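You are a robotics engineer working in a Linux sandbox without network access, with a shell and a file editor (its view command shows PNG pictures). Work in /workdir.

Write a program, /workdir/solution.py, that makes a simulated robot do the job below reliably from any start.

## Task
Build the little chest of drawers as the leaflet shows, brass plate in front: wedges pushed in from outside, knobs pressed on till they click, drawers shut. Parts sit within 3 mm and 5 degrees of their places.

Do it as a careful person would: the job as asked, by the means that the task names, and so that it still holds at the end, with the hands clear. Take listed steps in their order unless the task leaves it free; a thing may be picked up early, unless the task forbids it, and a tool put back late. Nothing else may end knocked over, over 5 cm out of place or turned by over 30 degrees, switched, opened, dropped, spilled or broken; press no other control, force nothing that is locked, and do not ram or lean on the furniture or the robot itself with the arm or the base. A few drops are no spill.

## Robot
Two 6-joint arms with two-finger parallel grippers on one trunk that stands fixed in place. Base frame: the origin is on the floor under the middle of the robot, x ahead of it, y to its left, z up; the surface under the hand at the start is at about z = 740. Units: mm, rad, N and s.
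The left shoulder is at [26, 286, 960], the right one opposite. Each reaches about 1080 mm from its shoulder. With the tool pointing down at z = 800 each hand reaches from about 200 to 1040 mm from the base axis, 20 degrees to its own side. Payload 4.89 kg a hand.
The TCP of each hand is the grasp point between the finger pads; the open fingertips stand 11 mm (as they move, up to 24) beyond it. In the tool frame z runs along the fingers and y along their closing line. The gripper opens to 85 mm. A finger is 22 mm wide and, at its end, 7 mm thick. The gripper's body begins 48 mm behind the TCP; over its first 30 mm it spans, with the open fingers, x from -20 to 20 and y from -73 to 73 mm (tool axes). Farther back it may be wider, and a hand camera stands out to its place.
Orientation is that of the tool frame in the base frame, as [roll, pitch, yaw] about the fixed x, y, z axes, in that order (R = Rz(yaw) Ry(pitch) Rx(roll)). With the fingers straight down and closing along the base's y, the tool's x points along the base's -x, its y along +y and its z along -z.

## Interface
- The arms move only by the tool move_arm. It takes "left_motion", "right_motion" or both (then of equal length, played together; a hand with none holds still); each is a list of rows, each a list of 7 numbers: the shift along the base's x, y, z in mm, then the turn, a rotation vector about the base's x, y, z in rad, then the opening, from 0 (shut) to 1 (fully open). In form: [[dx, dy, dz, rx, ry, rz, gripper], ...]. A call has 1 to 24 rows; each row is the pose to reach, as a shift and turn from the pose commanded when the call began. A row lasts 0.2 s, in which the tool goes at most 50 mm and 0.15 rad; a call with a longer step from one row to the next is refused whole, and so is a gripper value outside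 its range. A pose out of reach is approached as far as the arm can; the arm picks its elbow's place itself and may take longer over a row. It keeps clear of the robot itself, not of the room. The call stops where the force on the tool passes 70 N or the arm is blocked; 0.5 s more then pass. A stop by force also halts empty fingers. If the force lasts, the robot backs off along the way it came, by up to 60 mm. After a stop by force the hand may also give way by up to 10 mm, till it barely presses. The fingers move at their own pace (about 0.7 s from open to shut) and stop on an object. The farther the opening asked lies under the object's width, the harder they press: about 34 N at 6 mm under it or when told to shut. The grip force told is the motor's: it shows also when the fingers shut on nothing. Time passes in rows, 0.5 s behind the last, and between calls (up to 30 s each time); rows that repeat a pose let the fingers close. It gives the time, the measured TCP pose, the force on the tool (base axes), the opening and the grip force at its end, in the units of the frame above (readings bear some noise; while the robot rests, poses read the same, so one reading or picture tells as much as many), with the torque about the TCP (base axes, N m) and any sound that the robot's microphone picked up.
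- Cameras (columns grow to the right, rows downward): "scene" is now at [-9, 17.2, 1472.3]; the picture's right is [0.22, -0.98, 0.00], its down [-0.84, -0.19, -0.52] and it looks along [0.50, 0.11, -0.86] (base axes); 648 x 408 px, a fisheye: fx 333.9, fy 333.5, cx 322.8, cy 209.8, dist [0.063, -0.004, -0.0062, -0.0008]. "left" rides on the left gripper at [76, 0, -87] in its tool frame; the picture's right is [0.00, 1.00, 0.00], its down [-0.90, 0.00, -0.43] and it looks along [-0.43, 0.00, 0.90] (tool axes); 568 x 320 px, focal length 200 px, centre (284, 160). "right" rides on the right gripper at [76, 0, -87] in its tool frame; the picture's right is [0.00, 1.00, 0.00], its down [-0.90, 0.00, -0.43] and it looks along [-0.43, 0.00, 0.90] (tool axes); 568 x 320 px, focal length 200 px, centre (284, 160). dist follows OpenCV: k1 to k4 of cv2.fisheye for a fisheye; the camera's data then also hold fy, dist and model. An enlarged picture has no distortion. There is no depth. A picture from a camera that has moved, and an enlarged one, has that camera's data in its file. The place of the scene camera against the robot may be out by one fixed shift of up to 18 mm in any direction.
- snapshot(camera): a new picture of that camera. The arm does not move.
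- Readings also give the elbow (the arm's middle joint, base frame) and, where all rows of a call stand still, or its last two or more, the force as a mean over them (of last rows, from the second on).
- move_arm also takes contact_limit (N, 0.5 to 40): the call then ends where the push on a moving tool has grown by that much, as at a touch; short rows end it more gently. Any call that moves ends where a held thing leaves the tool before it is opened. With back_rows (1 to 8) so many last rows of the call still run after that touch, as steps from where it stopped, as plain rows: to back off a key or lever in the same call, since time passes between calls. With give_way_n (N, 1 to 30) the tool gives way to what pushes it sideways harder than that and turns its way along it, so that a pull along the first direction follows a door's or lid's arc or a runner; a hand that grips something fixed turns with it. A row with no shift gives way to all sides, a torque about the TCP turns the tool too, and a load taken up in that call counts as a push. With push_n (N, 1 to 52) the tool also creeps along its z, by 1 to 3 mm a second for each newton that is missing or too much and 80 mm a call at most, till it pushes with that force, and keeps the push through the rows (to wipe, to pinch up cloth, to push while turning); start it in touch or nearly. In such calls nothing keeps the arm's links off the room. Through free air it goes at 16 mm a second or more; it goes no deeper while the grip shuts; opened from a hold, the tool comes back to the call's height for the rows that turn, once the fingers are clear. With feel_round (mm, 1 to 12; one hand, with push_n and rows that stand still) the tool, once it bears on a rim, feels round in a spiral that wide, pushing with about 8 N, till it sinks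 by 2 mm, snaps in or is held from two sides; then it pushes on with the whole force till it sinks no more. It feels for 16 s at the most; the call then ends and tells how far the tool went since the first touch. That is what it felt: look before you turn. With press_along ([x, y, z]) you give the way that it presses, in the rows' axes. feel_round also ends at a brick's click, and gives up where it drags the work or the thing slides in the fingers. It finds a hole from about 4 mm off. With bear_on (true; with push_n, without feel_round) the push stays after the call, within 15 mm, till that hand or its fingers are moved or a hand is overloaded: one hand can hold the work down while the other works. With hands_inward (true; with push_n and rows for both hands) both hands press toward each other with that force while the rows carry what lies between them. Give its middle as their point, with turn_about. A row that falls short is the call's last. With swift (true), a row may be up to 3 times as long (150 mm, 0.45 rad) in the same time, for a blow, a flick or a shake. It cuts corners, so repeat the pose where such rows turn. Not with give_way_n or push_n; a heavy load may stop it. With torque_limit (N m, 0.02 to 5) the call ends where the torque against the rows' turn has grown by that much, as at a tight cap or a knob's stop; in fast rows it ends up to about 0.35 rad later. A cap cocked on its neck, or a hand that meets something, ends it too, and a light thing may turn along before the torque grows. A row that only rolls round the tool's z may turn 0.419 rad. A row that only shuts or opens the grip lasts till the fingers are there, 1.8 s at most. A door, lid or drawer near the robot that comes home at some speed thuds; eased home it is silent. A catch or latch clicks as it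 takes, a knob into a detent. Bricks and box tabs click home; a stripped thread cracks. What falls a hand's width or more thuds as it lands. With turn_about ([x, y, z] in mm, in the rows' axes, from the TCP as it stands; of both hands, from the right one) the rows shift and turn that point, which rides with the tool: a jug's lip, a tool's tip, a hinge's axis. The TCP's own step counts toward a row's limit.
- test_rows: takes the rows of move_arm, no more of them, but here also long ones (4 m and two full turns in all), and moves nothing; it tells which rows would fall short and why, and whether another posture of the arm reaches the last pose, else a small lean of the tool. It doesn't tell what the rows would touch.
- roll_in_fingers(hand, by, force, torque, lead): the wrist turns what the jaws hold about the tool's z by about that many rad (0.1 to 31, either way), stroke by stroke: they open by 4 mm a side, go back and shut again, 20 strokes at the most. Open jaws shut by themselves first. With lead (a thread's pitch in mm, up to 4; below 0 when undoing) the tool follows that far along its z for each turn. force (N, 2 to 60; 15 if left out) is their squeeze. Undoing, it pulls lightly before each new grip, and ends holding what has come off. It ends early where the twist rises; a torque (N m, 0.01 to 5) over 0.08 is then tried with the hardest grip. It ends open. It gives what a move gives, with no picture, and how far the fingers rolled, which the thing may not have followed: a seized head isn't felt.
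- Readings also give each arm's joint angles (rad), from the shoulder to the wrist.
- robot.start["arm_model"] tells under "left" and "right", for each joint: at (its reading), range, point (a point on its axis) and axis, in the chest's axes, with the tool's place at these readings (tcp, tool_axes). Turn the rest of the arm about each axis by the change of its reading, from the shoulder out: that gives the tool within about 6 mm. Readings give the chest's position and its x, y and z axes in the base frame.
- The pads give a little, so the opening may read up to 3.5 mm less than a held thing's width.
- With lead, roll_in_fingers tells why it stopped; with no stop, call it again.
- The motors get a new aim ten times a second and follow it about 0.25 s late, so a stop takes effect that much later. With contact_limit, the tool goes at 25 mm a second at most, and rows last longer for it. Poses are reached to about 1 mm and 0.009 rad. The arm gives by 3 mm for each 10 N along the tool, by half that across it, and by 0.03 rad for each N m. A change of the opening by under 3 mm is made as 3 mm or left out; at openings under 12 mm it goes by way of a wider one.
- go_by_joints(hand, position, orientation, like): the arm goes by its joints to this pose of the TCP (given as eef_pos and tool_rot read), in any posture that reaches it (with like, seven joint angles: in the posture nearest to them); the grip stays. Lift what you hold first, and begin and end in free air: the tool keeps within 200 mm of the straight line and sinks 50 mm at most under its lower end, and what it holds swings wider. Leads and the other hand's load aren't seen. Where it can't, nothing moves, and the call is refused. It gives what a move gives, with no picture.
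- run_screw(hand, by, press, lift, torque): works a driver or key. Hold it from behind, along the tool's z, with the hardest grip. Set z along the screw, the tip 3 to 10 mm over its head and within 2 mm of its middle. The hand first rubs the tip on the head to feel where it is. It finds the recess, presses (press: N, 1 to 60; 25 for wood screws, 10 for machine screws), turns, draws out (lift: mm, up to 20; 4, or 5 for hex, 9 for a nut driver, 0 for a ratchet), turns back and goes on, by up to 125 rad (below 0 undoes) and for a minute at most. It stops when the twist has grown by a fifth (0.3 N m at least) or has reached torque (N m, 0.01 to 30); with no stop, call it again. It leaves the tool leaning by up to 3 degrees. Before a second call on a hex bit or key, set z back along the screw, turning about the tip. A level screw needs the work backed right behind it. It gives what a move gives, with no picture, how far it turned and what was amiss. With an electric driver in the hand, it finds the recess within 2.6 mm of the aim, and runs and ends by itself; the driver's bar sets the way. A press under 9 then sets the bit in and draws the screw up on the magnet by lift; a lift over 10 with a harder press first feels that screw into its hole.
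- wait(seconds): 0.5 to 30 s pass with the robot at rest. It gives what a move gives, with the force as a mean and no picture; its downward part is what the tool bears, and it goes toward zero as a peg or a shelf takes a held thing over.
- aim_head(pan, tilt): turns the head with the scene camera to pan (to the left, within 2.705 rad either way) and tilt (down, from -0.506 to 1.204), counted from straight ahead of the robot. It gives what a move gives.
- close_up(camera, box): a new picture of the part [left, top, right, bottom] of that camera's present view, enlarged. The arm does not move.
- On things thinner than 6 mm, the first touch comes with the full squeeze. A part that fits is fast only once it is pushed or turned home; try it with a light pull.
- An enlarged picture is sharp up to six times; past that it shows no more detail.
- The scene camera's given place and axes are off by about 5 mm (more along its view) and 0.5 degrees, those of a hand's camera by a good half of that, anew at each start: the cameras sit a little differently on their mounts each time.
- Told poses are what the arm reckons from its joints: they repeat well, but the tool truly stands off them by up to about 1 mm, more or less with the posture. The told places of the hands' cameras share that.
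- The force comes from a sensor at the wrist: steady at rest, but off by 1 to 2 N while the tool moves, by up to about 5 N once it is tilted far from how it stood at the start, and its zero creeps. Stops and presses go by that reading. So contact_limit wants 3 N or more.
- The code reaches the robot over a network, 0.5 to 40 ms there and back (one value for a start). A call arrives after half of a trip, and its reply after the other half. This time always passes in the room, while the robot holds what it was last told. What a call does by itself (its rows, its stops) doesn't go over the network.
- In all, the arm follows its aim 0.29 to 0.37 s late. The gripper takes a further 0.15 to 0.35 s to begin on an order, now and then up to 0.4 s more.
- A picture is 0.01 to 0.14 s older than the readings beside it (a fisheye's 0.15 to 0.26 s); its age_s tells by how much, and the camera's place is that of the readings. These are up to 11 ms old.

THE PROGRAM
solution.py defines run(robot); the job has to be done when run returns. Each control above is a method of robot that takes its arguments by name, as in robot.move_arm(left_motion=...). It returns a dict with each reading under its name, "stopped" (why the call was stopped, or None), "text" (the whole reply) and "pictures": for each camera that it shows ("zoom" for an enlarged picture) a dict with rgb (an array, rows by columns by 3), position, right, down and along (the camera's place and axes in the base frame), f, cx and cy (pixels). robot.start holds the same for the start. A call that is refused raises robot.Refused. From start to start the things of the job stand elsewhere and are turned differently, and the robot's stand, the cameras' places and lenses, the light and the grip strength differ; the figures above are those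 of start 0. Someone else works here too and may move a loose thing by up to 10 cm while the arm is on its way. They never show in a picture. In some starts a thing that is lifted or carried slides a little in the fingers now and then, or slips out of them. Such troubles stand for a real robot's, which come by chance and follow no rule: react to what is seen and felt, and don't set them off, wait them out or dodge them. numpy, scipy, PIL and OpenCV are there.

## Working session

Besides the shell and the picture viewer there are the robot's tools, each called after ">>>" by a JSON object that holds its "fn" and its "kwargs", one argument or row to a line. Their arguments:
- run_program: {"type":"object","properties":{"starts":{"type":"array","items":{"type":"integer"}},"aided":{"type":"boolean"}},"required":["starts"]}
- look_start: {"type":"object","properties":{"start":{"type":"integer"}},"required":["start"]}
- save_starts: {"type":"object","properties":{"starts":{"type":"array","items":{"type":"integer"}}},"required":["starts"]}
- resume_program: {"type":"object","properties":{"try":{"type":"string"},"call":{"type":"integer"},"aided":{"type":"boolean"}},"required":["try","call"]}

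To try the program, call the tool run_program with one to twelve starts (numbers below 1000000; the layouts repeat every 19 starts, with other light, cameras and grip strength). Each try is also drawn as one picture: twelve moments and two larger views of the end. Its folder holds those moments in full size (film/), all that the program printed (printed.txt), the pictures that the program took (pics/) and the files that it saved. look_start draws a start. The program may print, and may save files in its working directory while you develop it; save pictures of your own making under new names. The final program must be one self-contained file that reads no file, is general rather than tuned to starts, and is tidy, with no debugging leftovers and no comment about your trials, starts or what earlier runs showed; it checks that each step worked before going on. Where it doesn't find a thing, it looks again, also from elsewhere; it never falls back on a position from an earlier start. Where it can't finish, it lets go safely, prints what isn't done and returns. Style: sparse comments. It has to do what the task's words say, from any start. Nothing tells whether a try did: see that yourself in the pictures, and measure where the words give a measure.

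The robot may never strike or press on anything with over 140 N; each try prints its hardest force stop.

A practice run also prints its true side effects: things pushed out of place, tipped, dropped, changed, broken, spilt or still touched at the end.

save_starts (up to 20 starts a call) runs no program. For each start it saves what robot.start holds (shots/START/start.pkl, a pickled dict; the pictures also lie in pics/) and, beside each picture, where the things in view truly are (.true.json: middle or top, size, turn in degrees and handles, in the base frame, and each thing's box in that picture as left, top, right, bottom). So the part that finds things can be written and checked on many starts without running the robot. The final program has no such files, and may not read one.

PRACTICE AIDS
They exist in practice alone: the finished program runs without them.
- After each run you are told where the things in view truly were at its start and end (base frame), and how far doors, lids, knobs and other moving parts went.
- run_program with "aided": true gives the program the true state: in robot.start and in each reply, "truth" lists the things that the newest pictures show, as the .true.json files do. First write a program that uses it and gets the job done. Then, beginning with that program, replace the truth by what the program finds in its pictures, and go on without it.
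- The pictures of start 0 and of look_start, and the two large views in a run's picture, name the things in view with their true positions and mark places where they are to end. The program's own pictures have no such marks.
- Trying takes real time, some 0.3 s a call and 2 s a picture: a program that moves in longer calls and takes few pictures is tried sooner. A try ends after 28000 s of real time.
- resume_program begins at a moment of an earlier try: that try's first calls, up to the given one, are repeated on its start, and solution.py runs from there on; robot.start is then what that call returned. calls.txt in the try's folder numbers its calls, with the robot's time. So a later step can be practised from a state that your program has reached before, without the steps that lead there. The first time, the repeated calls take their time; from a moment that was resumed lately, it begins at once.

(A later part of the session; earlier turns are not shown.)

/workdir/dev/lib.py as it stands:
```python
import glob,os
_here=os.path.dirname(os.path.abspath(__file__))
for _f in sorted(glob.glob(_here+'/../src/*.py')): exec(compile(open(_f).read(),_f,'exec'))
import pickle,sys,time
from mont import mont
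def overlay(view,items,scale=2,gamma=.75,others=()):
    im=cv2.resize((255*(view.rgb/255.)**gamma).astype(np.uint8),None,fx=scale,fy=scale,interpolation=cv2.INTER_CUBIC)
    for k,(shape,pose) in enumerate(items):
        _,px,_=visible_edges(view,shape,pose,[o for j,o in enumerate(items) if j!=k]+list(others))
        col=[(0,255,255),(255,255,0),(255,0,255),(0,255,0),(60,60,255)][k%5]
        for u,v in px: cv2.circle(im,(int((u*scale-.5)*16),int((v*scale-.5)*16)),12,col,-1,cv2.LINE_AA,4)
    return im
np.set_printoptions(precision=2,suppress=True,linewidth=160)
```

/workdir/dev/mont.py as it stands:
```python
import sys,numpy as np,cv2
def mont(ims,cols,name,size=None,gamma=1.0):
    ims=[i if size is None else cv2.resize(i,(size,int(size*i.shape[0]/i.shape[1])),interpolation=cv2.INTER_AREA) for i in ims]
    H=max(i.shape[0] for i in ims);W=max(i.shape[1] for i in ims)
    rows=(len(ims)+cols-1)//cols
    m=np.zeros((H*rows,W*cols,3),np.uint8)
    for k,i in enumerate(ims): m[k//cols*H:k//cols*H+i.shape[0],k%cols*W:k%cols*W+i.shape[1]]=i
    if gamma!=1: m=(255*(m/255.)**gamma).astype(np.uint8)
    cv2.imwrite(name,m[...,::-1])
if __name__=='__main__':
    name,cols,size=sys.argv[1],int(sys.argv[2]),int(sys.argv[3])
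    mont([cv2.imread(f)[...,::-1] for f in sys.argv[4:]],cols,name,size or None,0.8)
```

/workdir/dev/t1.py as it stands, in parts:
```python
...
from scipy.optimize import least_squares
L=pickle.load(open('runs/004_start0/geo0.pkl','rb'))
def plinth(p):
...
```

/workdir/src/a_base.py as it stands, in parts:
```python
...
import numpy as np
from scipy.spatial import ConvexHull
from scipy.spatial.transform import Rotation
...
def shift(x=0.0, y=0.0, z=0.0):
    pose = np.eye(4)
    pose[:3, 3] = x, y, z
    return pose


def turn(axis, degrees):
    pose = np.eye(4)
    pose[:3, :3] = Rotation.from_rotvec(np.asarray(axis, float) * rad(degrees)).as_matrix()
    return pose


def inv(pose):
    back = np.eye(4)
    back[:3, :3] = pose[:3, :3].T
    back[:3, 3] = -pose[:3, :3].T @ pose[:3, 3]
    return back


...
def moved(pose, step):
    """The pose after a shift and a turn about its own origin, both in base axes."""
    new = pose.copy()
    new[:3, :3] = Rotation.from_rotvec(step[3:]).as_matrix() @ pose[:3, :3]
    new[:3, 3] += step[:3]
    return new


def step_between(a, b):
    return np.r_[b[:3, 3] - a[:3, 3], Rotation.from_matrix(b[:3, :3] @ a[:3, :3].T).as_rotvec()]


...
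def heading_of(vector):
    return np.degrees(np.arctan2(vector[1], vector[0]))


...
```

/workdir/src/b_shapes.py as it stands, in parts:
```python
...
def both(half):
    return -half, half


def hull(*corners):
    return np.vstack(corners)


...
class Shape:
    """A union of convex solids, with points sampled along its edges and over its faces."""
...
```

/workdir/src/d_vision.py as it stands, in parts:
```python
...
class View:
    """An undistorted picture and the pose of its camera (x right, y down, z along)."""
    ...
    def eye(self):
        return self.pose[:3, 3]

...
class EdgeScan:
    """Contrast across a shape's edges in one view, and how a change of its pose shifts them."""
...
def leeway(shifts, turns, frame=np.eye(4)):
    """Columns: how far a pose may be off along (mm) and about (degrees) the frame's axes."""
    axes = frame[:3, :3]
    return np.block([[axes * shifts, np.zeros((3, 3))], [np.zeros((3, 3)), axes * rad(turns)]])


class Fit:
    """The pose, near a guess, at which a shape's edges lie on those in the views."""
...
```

```bash
cd /workdir; cat runs/005_start0/printed.txt | grep -v "^chest\|^head\|elbow\|joint" | cut -c1-900
```

```text
clock: 5.7
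left_eef_pos: [537.5, 158.5, 1055.4]
left_tool_rot: [3.141, 0.0, -3.141]
left_ft_force: [0.6, 0.1, 0.5]
left_wrist_torque: [0.0, 0.09, 0.01]
left_grip_width: 85.3
left_finger_force: 0.0
right_eef_pos: [450.5, -200.4, 949.8]
right_tool_rot: [-3.135, 1.047, -1.569]
right_ft_force: [1.4, 0.2, -1.3]
right_wrist_torque: [0.07, 0.15, 0.19]
right_grip_width: 85.3
right_finger_force: 0.1
grip 0.0 27.5 15.5
grip 38.1 0.1 17.2
at [449.0, 305.1, 872.6] [0.2, 0.1, 0.1] None 24.2
grip 11.9 34.2 25.7
gripped [449.0, 305.1, 872.7] [0.5, 0.0, 0.0] None 25.7
lifted [449.0, 304.1, 891.3] [0.9, -0.1, -0.5] None 27.2
held [450.0, 60.3, 1120.0] [0.2, 0.0, -0.5] None 32.3
STOP stopped in row 6 (left hand): the force on the tool changed by as much as was asked; the commanded pose now lies on the row's line, as far along as the tool got
back [448.6, 304.3, 872.5] [0.5, -0.2, 0.6] stopped in row 6 (left hand): the force on the tool changed by as much as was asked; the commanded pose now lies on the row's line, as far along as the tool got 52.9
clock: 52.9
left_eef_pos: [448.6, 304.3, 872.5]
left_tool_rot: [3.14, -0.002, -3.021]
left_ft_force: [0.5, -0.2, 0.6]
left_wrist_torque: [0.05, 0.05, 0.01]
left_grip_width: 11.9
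left_finger_force: 34.0
right_eef_pos: [450.4, -200.3, 949.9]
right_tool_rot: [-3.136, 1.047, -1.569]
right_ft_force: [1
grip 38.3 0.1 54.1
grip 34.3 0.1 56.9
at [456.2, 245.2, 841.6] [0.7, -0.1, 0.5] None 61.7
grip 11.9 33.5 63.0
gripped [456.2, 245.2, 841.6] [0.7, 0.3, 0.6] None 63.0
lifted [455.7, 244.9, 862.1] [0.7, 0.5, -1.5] None 64.7
held [450.8, 59.6, 1105.2] [0.4, 0.4, -0.3] None 69.6
STOP stopped in row 6 (left hand): the force on the tool changed by as much as was asked; the commanded pose now lies on the row's line, as far along as the tool got
back [456.1, 244.9, 841.6] [0.7, -0.1, 0.5] stopped in row 6 (left hand): the force on the tool changed by as much as was asked; the commanded pose now lies on the row's line, as far along as the tool got 84.3
clock: 84.3
left_eef_pos: [456.1, 244.9, 841.6]
left_tool_rot: [-3.14, 0.0, -3.021]
left_ft_force: [0.7, -0.1, 0.5]
left_wrist_torque: [0.03, 0.16, 0.0]
left_grip_width: 11.9
left_finger_force: 33.8
right_eef_pos: [450.4, -200.3, 949.9]
right_tool_rot: [-3.136, 1.047, -1.569]
right_ft_force: [1.2, -0
grip 34.0 0.0 85.6
grip 25.9 0.2 88.4
at [537.0, 254.9, 835.2] [0.9, -0.2, 0.6] None 95.8
grip 5.9 32.6 97.3
gripped [537.0, 254.9, 835.2] [0.8, -0.4, 0.6] None 97.3
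lifted [537.2, 255.1, 854.8] [1.0, 0.2, -0.8] None 98.8
held [449.9, 60.0, 1105.3] [0.0, 0.4, -1.2] None 105.1
STOP stopped in row 3 (left hand): the force on the tool changed by as much as was asked; the commanded pose now lies on the row's line, as far along as the tool got
short left [537. 255. 833.] 18.705346829182336 .363]
stopped in row 3 (left hand): the force on the tool changed by as much as was asked; the commanded pose now lies on the row's line, as far along as the tool got
back [536.6, 254.8, 851.7] [0.8, -0.1, -0.2] stopped in row 3 (left hand): the force on the tool changed by as much as was asked; the commanded pose now lies on the row's line, as far along as the tool got 120.4
clock: 120.4
left_eef_pos: [536.6, 254.8, 851.7]
left_tool_rot: [3.136, 0.001, 1.693]
left_ft_force: [0.8, -0.1, -0.2]
left_wrist_torque: [-0.02, 0.11, 0.01]
left_grip_width: 5.9
left_finger_force: 32.0
right_eef_pos: [450.5, -200.3, 949.8]
right_tool_rot: [-3.136, 1.047, -1.569]
right_ft_force: [1
grip 25.9 0.1 121.9
grip 42.9 0.1 124.7
at [310.7, 260.0, 779.4] [0.4, -0.1, 0.6] None 130.7
grip 15.9 34.5 132.6
gripped [310.6, 260.0, 779.4] [-5.8, 0.3, 17.2] None 132.6
lifted [311.9, 259.6, 799.8] [0.4, -0.2, -2.6] None 134.3
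held [449.7, 60.2, 1080.5] [0.9, 0.3, -2.0] None 141.0
STOP stopped in row 6 (left hand): the force on the tool changed by as much as was asked; the commanded pose now lies on the row's line, as far along as the tool got
short left [311. 260. 778.] 5.774080013300866 71, -4.363]
stopped in row 6 (left hand): the force on the tool changed by as much as was asked; the commanded pose now lies on the row's line, as far along as the tool got
back [311.7, 259.4, 783.7] [1.0, 0.2, 0.4] stopped in row 6 (left hand): the force on the tool changed by as much as was asked; the commanded pose now lies on the row's line, as far along as the tool got 154.5
clock: 154.5
left_eef_pos: [311.7, 259.4, 783.7]
left_tool_rot: [3.14, -0.002, 1.588]
left_ft_force: [1.0, 0.2, 0.4]
left_wrist_torque: [-0.08, 0.19, 0.0]
left_grip_width: 15.9
left_finger_force: 34.1
right_eef_pos: [450.4, -200.3, 949.9]
right_tool_rot: [-3.136, 1.047, -1.569]
right_ft_force: [1.
grip 42.4 0.0 156.0
grip 84.8 0.1 162.7
grip 30.0 0.2 171.8
at [635.6, -232.6, 790.4] [0.1, -0.8, 0.5] None 177.5
grip 15.1 33.9 179.0
gripped [635.6, -232.6, 790.2] [-0.1, -0.7, 0.2] None 179.0
lifted [636.3, -232.5, 811.5] [0.1, -0.4, -0.4] None 180.7
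held [450.2, 0.5, 1094.7] [0.8, -0.9, 0.2] None 186.6
back [636.1, -233.1, 789.2] [0.5, -0.3, 1.0] None 201.8
grip 29.7 0.0 203.1
grip 72.9 0.0 206.7
at [463.8, -313.4, 763.9] [0.8, -0.1, -0.2] None 212.4
grip 58.3 33.7 214.6
gripped [463.7, -313.4, 763.9] [0.3, 0.0, -0.2] None 214.6
lifted [463.2, -313.2, 783.5] [0.6, -0.3, -1.0] None 216.2
held [450.6, 0.2, 1089.4] [0.5, -0.8, -0.7] None 222.3
STOP stopped in row 4 (right hand): the held thing left the tool; the commanded pose is now the measured one
STOP stopped in row 6 (right hand): the force on the tool changed by as much as was asked; the commanded pose now lies on the row's line, as far along as the tool got
back [464.5, -312.8, 764.0] [0.8, -0.5, 1.0] stopped in row 6 (right hand): the force on the tool changed by as much as was asked; the commanded pose now lies on the row's line, as far along as the tool got 234.3
grip 72.1 0.0 236.0
grip 30.5 0.0 239.4
at [606.0, -110.9, 767.1] [0.6, -0.7, -0.1] None 247.1
grip 14.0 34.2 248.4
gripped [606.0, -110.9, 767.1] [1.1, -0.8, 0.0] None 248.4
lifted [606.0, -110.8, 786.7] [0.9, 0.3, -0.2] None 249.9
held [450.5, 0.3, 1089.4] [0.3, -0.9, -0.1] None 257.4
STOP stopped in row 6 (right hand): the force on the tool changed by as much as was asked; the commanded pose now lies on the row's line, as far along as the tool got
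back [606.6, -110.3, 767.2] [0.5, -0.3, 1.0] stopped in row 6 (right hand): the force on the tool changed by as much as was asked; the commanded pose now lies on the row's line, as far along as the tool got 274.7
grip 30.0 0.1 276.0
grip 0.0 27.1 283.3
STOP stopped in row 9 (right hand): the force on the tool changed by as much as was asked; the commanded pose now lies on the row's line, as far along as the tool got
short right [560, -200, 745] 19.105234884711596 3, -3.142]
stopped in row 9 (right hand): the force on the tool changed by as much as was asked; the commanded pose now lies on the row's line, as far along as the tool got
table 0 [559.8, -200.4, 764.1] [0.8, -1.0, 0.1] stopped in row 9 (right hand): the force on the tool changed by as much as was asked; the commanded pose now lies on the row's line, as far along as the tool got 288.0
grip 12.7 0.1 290.1
STOP stopped in row 8 (right hand): the force on the tool changed by as much as was asked; the commanded pose now lies on the row's line, as far along as the tool got
short right [560, -200, 745] 19.709134937891157 3, -3.142]
stopped in row 8 (right hand): the force on the tool changed by as much as was asked; the commanded pose now lies on the row's line, as far along as the tool got
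table 0.15 [560.0, -200.6, 764.7] [0.1, -0.1, 0.7] stopped in row 8 (right hand): the force on the tool changed by as much as was asked; the commanded pose now lies on the row's line, as far along as the tool got 294.1
grip 30.0 0.0 296.3
STOP stopped in row 9 (right hand): the force on the tool changed by as much as was asked; the commanded pose now lies on the row's line, as far along as the tool got
short right [560, -200, 745] 18.702673605664025 3, -3.142]
stopped in row 9 (right hand): the force on the tool changed by as much as was asked; the commanded pose now lies on the row's line, as far along as the tool got
table 0.35 [559.9, -199.7, 763.7] [0.2, -0.5, 0.1] stopped in row 9 (right hand): the force on the tool changed by as much as was asked; the commanded pose now lies on the row's line, as far along as the tool got 300.5
grip 50.8 0.0 302.7
STOP stopped in row 11 (right hand): the force on the tool changed by as much as was asked; the commanded pose now lies on the row's line, as far along as the tool got
short right [560, -200, 745] 15.909116883095658 , -3.142]
stopped in row 11 (right hand): the force on the tool changed by as much as was asked; the commanded pose now lies on the row's line, as far along as the tool got
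table 0.6 [560.2, -199.5, 760.9] [-0.1, -0.7, 0.2] stopped in row 11 (right hand): the force on the tool changed by as much as was asked; the commanded pose now lies on the row's line, as far along as the tool got 307.1
grip 59.9 0.2 309.3
STOP stopped in row 13 (right hand): the force on the tool changed by as much as was asked; the commanded pose now lies on the row's line, as far along as the tool got
short right [560, -200, 745] 14.002856851371437 , -3.142]
stopped in row 13 (right hand): the force on the tool changed by as much as was asked; the commanded pose now lies on the row's line, as far along as the tool got
table 0.7 [559.8, -199.8, 759.0] [0.5, -0.5, 0.0] stopped in row 13 (right hand): the force on the tool changed by as much as was asked; the commanded pose now lies on the row's line, as far along as the tool got 314.2
grip 72.9 0.0 316.4
STOP stopped in row 16 (right hand): the force on the tool changed by as much as was asked; the commanded pose now lies on the row's line, as far along as the tool got
short right [560, -200, 745] 10.419692893746893 , -3.142]
stopped in row 16 (right hand): the force on the tool changed by as much as was asked; the commanded pose now lies on the row's line, as far along as the tool got
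table 0.85 [560.4, -199.5, 755.4] [0.4, -0.5, 0.2] stopped in row 16 (right hand): the force on the tool changed by as much as was asked; the commanded pose now lies on the row's line, as far along as the tool got 321.9
grip 84.8 0.1 324.1
STOP stopped in row 20 (right hand): the force on the tool changed by as much as was asked; the commanded pose now lies on the row's line, as far along as the tool got
short right [560, -200, 745] 6.232976816899012 , -3.142]
stopped in row 20 (right hand): the force on the tool changed by as much as was asked; the commanded pose now lies on the row's line, as far along as the tool got
table 1 [560.4, -200.5, 751.2] [0.7, -0.7, 0.7] stopped in row 20 (right hand): the force on the tool changed by as much as was asked; the commanded pose now lies on the row's line, as far along as the tool got 330.4
{'stopped': None, 'text': 'every row is in reach', 'every row is in reach': '', 'truth': [{'name': 'chest plinth', 'centre': [412.0, 33.0, 749.0], 'size': [184.0, 112.0, 18.0], 'yaw': -99.0, 'tilt': 0, 'foot_top_z': [740.0, 758.0]}, {'name': 'left chest side', 'centre': [448.0, 305.0, 813.0], 'size': [12.0, 92.0, 128.0], 'yaw': -83.0, 'tilt': 0, 'foot_top_z': [749.0, 877.0]}, {'name': 'right chest side', 'centre': [463.0, 186.0, 813.0], 'size': [12.0, 92.0, 128.0], 'yaw': -83.0, 'tilt': 0, 'foot_top_z': [749.0, 877.0]}, {'name': 'chest partition', 'centre': [456.0, 245.0, 796.0], 'size': [12.0, 80.0, 95.0], 'yaw': -83.0, 'tilt': 0, 'foot_top_z': [749.0, 844.0]}, {'name': 'chest backboard', 'centre': [537.0, 255.0, 797.0], 'size': [122.0, 6.0, 85.0], 'yaw': -83.0, 'tilt': 8, 'foot_top_z': [746.0, 847.0]}, {'name': 'chest shelf', 'centre': [310.0, -328.0, 744.0], 'size': [58.0, 80.0, 8.0],
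375.54903960227966 331.3
```

```bash
cd /workdir; python3 - <<'E'
import pickle,sys
sys.path.insert(0,'dev')
from mont import mont
L=pickle.load(open('runs/005_start0/geo1.pkl','rb'))
print([(i,l['tag']) for i,l in enumerate(L)])
I=[l['pic']['rgb'] for l in L]
mont(I[0:11]+[I[11]],3,'pics/m1.png',gamma=.7)
mont(I[12:26],3,'pics/m2.png',gamma=.7)
E
```

```text
[(0, 'gripper'), (1, 'gripper'), (2, 'gripper'), (3, 'own'), (4, 'own'), (5, 'side'), (6, 'side'), (7, 'side'), (8, 'own'), (9, 'partition'), (10, 'partition'), (11, 'own'), (12, 'back'), (13, 'back'), (14, 'own'), (15, 'cover'), (16, 'cover'), (17, 'own'), (18, 'knob'), (19, 'knob'), (20, 'own'), (21, 'shelf'), (22, 'shelf'), (23, 'own'), (24, 'wedge'), (25, 'wedge')]
```

View /workdir/pics/m1.png

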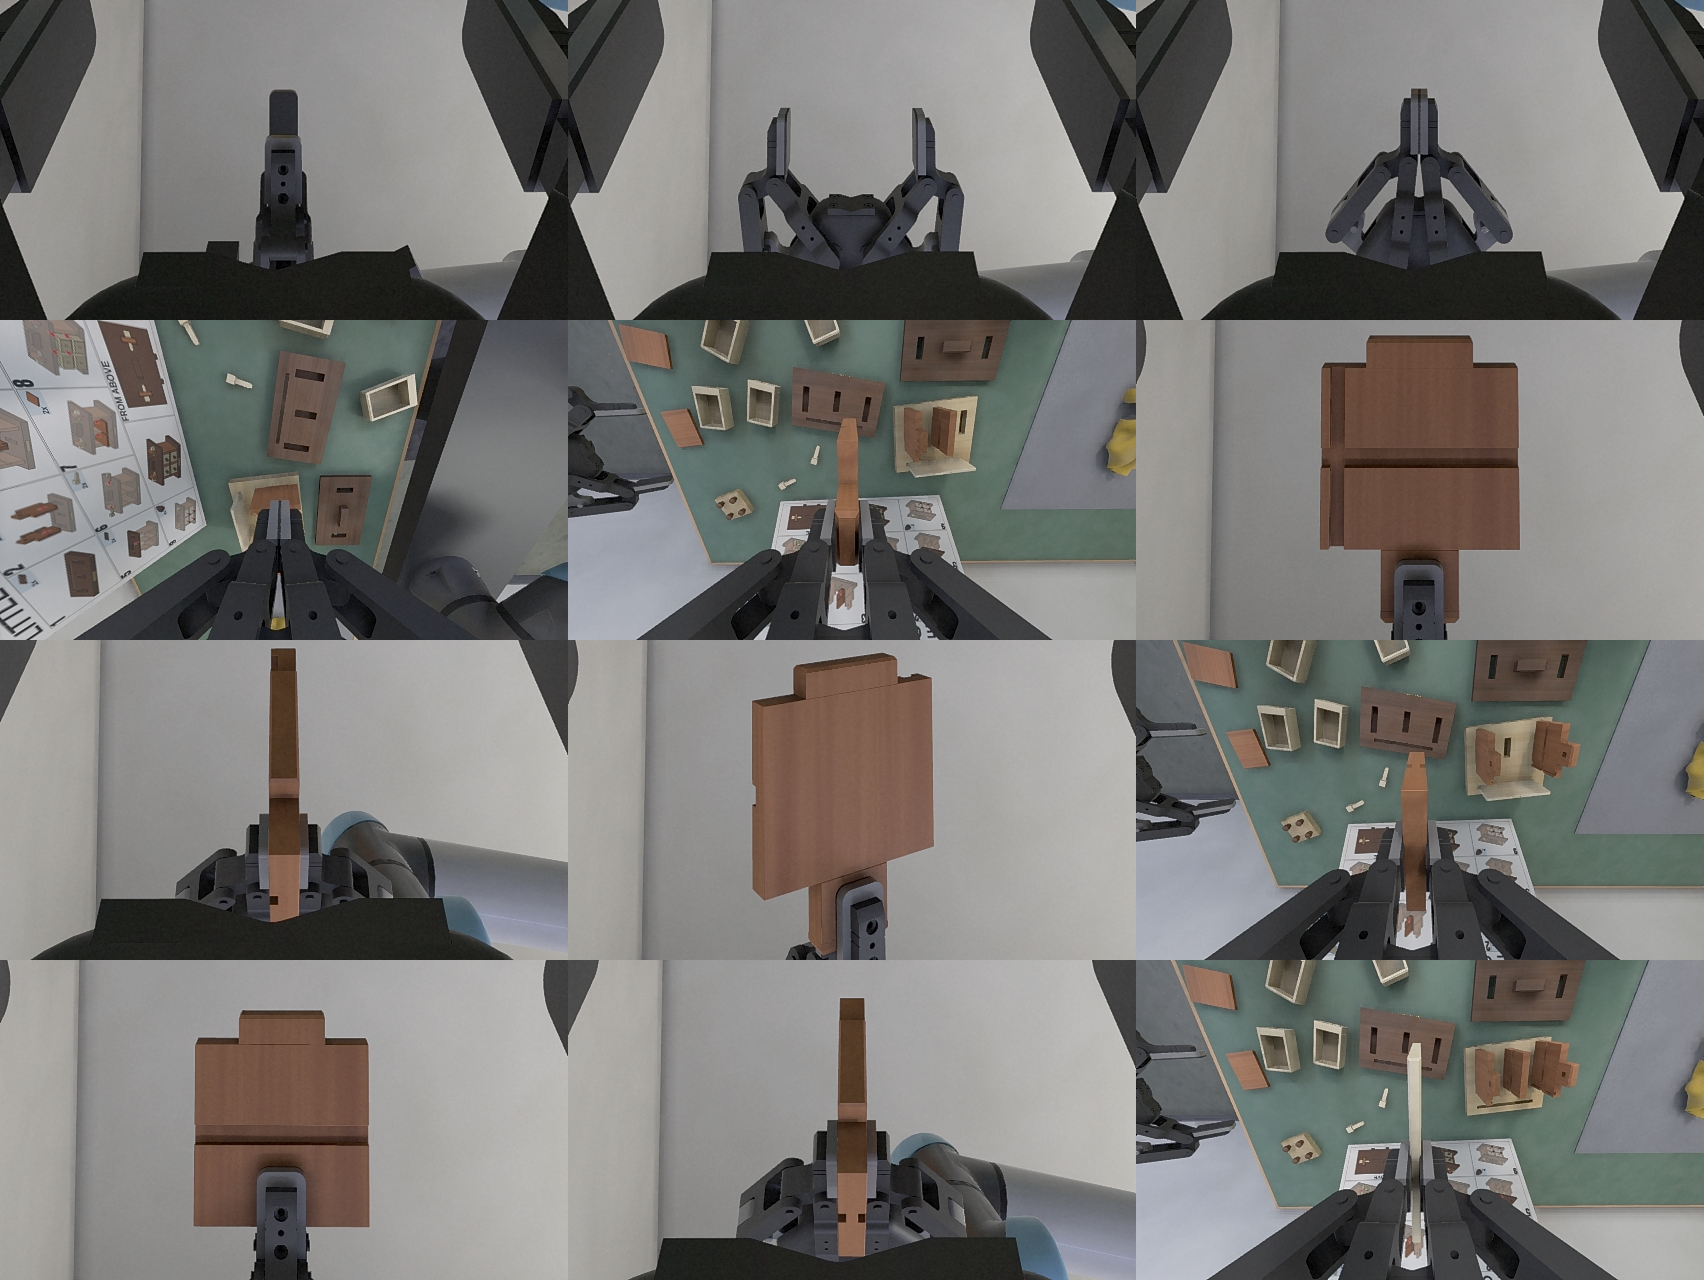

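View /workdir/pics/m2.png

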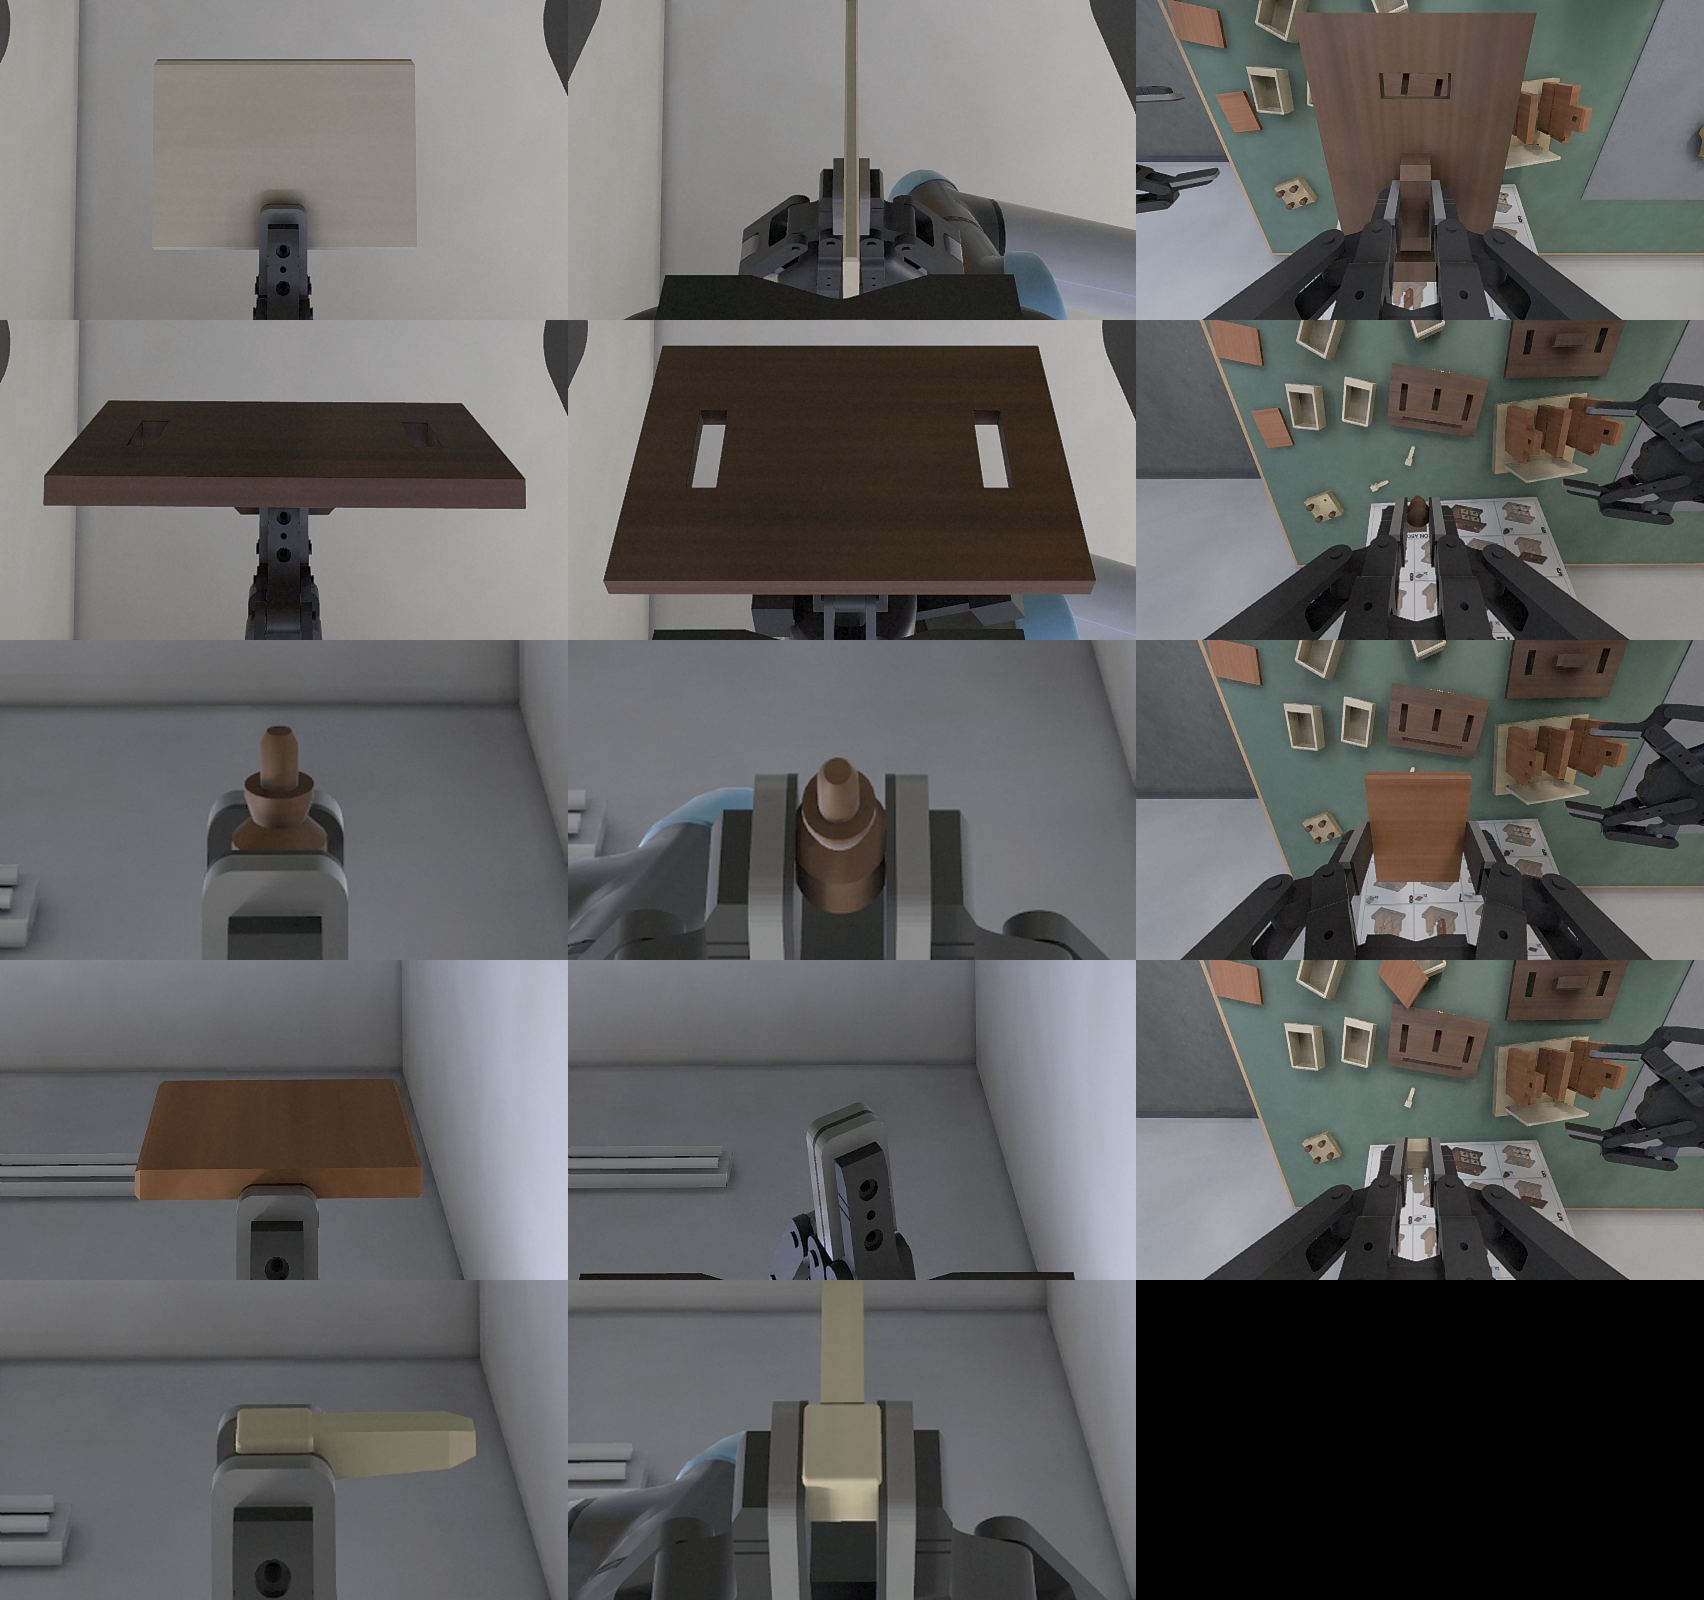

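```bash
cd /workdir; cat >> src/d_vision.py <<'E'

def calibrated(sightings, doubt):
    """The camera's offset from its told pose that makes several fits of one resting part agree.

    Returns that offset and the part's pose. Sightings are (view, fit) pairs."""
    start = flattened(sightings[0][1].pose)
    start[2, 3] = sightings[0][1].pose[2, 3]

    def misses(change):
        offset, pose = moved(np.eye(4), change[:6]), moved(start, np.r_[change[6:9], 0, 0, change[9]])
        rows = [change[:6] / doubt]
        for view, fit in sightings:
            expected = view.pose @ inv(view.told @ offset) @ pose
            noise = np.linalg.inv(fit.information + 1e-3 * np.eye(6)) + np.diag([0.2] * 3 + [0.001] * 3) ** 2
            rows.append(np.linalg.solve(np.linalg.cholesky(noise), step_between(fit.pose, expected)))
        return np.concatenate(rows)

    change = least_squares(misses, np.zeros(10), x_scale=[1, 1, 1, 0.003, 0.003, 0.003, 1, 1, 1, 0.01]).x
    return moved(np.eye(4), change[:6]), moved(start, np.r_[change[6:9], 0, 0, change[9]])


def flattened(pose):
    return shift(*pose[:3, 3]) @ turn(Z, heading_of(pose[:3, 0]))

E
sed -i 's/^from scipy.spatial import ConvexHull/from scipy.optimize import least_squares\nfrom scipy.spatial import ConvexHull/' src/a_base.py
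cat > dev/t2.py <<'E'
from lib import *
L=pickle.load(open('runs/004_start0/geo0.pkl','rb'))
M=pickle.load(open('runs/005_start0/geo1.pkl','rb'))
def plinth(p):
    return Shape(cut((both(92),both(56),(-18,0)),
      ((-p['sx']-p['w'],-p['sx']+p['w']),both(p['sl']),(-p['d'],1)),((p['sx']-p['w'],p['sx']+p['w']),both(p['sl']),(-p['d'],1)),
      (both(p['w']),(p['my']-p['ml'],p['my']+p['ml']),(-p['d'],1)),(both(p['gl']),(p['gy']-p['gw'],p['gy']+p['gw']),(-p['gd'],1))))
def cover(p):
    return Shape(cut((both(96),both(56),(0,p['t'])),((-p['sx']-p['w'],-p['sx']+p['w']),both(p['sl']),(-1,20)),((p['sx']-p['w'],p['sx']+p['w']),both(p['sl']),(-1,20)))
      +[hull(box(both(p['hl']),both(8),(p['t'],p['hz'])),box(both(p['ht']),both(8),(34,)))])
def tune(make,p,views,poses,spread,keys=None,rounds=2,others=()):
    for r in range(rounds):
        S=make(p); fits=[Fit([v],S,T,spread if r==0 else leeway([1,1,1],[.5,.5,.5]),others,search=r==0) for v,T in zip(views,poses)]
        poses=[f.pose for f in fits]; print('match',[round(f.match,2) for f in fits])
        def sc(q):
            S=make(q); s=0;n=0
            for v,T in zip(views,poses):
                e=EdgeScan(v,S,T,others,np.zeros((6,6)))
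                if e.count: s+=np.sqrt(e.contrast[:,e.reach]+.01).sum(); n+=e.count
            return s/n
        for k in keys or p:
            ds=np.array([-1,-.6,-.3,0,.3,.6,1])*(1 if r==0 else .4); ss=np.array([sc({**p,k:p[k]+d}) for d in ds]); i=int(np.clip(ss.argmax(),1,5))
            c=np.polyfit(ds[i-1:i+2],ss[i-1:i+2],2); d=np.clip(-c[1]/2/c[0],ds[i-1],ds[i+1]) if c[0]<0 else ds[ss.argmax()]
            p[k]=round(float(p[k]+d),2)
        print(p)
    S=make(p)
    return S,[Fit([v],S,T,leeway([1,1,1],[.5,.5,.5]),others,search=False) for v,T in zip(views,poses)]
if __name__=='__main__':
    p=dict(sx=64,w=6.3,sl=25.3,my=-6,ml=20.3,gl=61.6,gy=38.3,gw=3.35,d=15,gd=4)
    V=[View(l['pic']) for l in L[:4]]
    S,F=tune(plinth,p,V,[shift(412,33,758)@turn(Z,-99)]*4,leeway([6,6,6],[1,1,1.5]))
    off,T=calibrated(list(zip(V,F)),np.array([2,2,2,.005,.005,.005]))
    print(step_between(np.eye(4),off)*[1,1,1,57.3,57.3,57.3],T[:3,3],heading_of(T[:3,0]))
    for v,f in zip(V,F): print(step_between(T,v.told@off@inv(v.pose)@f.pose)*[1,1,1,57.3,57.3,57.3])
    pickle.dump(off,open('dev/off_right0.pkl','wb'))
    p=dict(t=12,sx=64,w=6.5,sl=18.5,hl=26,hz=29,ht=21)
    V=[View(l['pic']) for l in L[14:16]]
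    S,F=tune(cover,p,V,[shift(311,260,740)@turn(Z,-89)]*2,leeway([6,6,6],[1,1,1.5]))
    mont([overlay(v,[(S,f.pose)]) for v,f in zip(V,F)],1,'pics/m1.png')
E
python3 dev/t2.py
```

```text
match [np.float64(0.78), np.float64(0.86), np.float64(0.86), np.float64(0.84)]
{'sx': 64.06, 'w': 6.29, 'sl': 25.3, 'my': -5.91, 'ml': 20.12, 'gl': 62.23, 'gy': 38.33, 'gw': 3.51, 'd': 16.0, 'gd': 3.63}
match [np.float64(0.78), np.float64(0.86), np.float64(0.86), np.float64(0.85)]
{'sx': 64.09, 'w': 6.31, 'sl': 25.32, 'my': -5.91, 'ml': 20.12, 'gl': 62.24, 'gy': 38.27, 'gw': 3.4, 'd': 15.99, 'gd': 3.62}
[ 0.96  1.17  0.43 -0.41  0.03  0.02] [412.51  34.08 758.04] -98.9170462360084
[ 0.06 -0.13  0.17  0.19  0.3   0.02]
[ 0.02 -0.02 -0.08  0.06 -0.13 -0.01]
[-0.02 -0.04 -0.19  0.05  0.09 -0.02]
[-0.08  0.14  0.15  0.02  0.02  0.04]
match [np.float64(0.73), np.float64(0.83)]
{'t': 11.99, 'sx': 64.04, 'w': 6.41, 'sl': 18.44, 'hl': 25.73, 'hz': 29.02, 'ht': 20.0}
match [np.float64(0.74), np.float64(0.84)]
{'t': 12.0, 'sx': 64.04, 'w': 6.39, 'sl': 18.56, 'hl': 25.99, 'hz': 29.42, 'ht': 19.6}
```

```bash
cd /workdir; python3 - <<'E'
import pickle,sys,cv2,numpy as np
sys.path.insert(0,'dev')
from mont import mont
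M=pickle.load(open('runs/005_start0/geo1.pkl','rb'))
def c(i,x0,x1,y0,y1,s): return cv2.resize(M[i]['pic']['rgb'][y0:y1,x0:x1],None,fx=s,fy=s,interpolation=cv2.INTER_CUBIC)
mont([c(5,170,410,5,305,2.5),c(9,170,410,5,305,2.5),c(12,130,250,40,190,5),c(18,200,360,60,260,3.75),c(24,200,500,60,260,2),c(21,120,440,60,260,1.87)],3,'pics/m2.png',gamma=.65)
E
```

```text
(no output)
```

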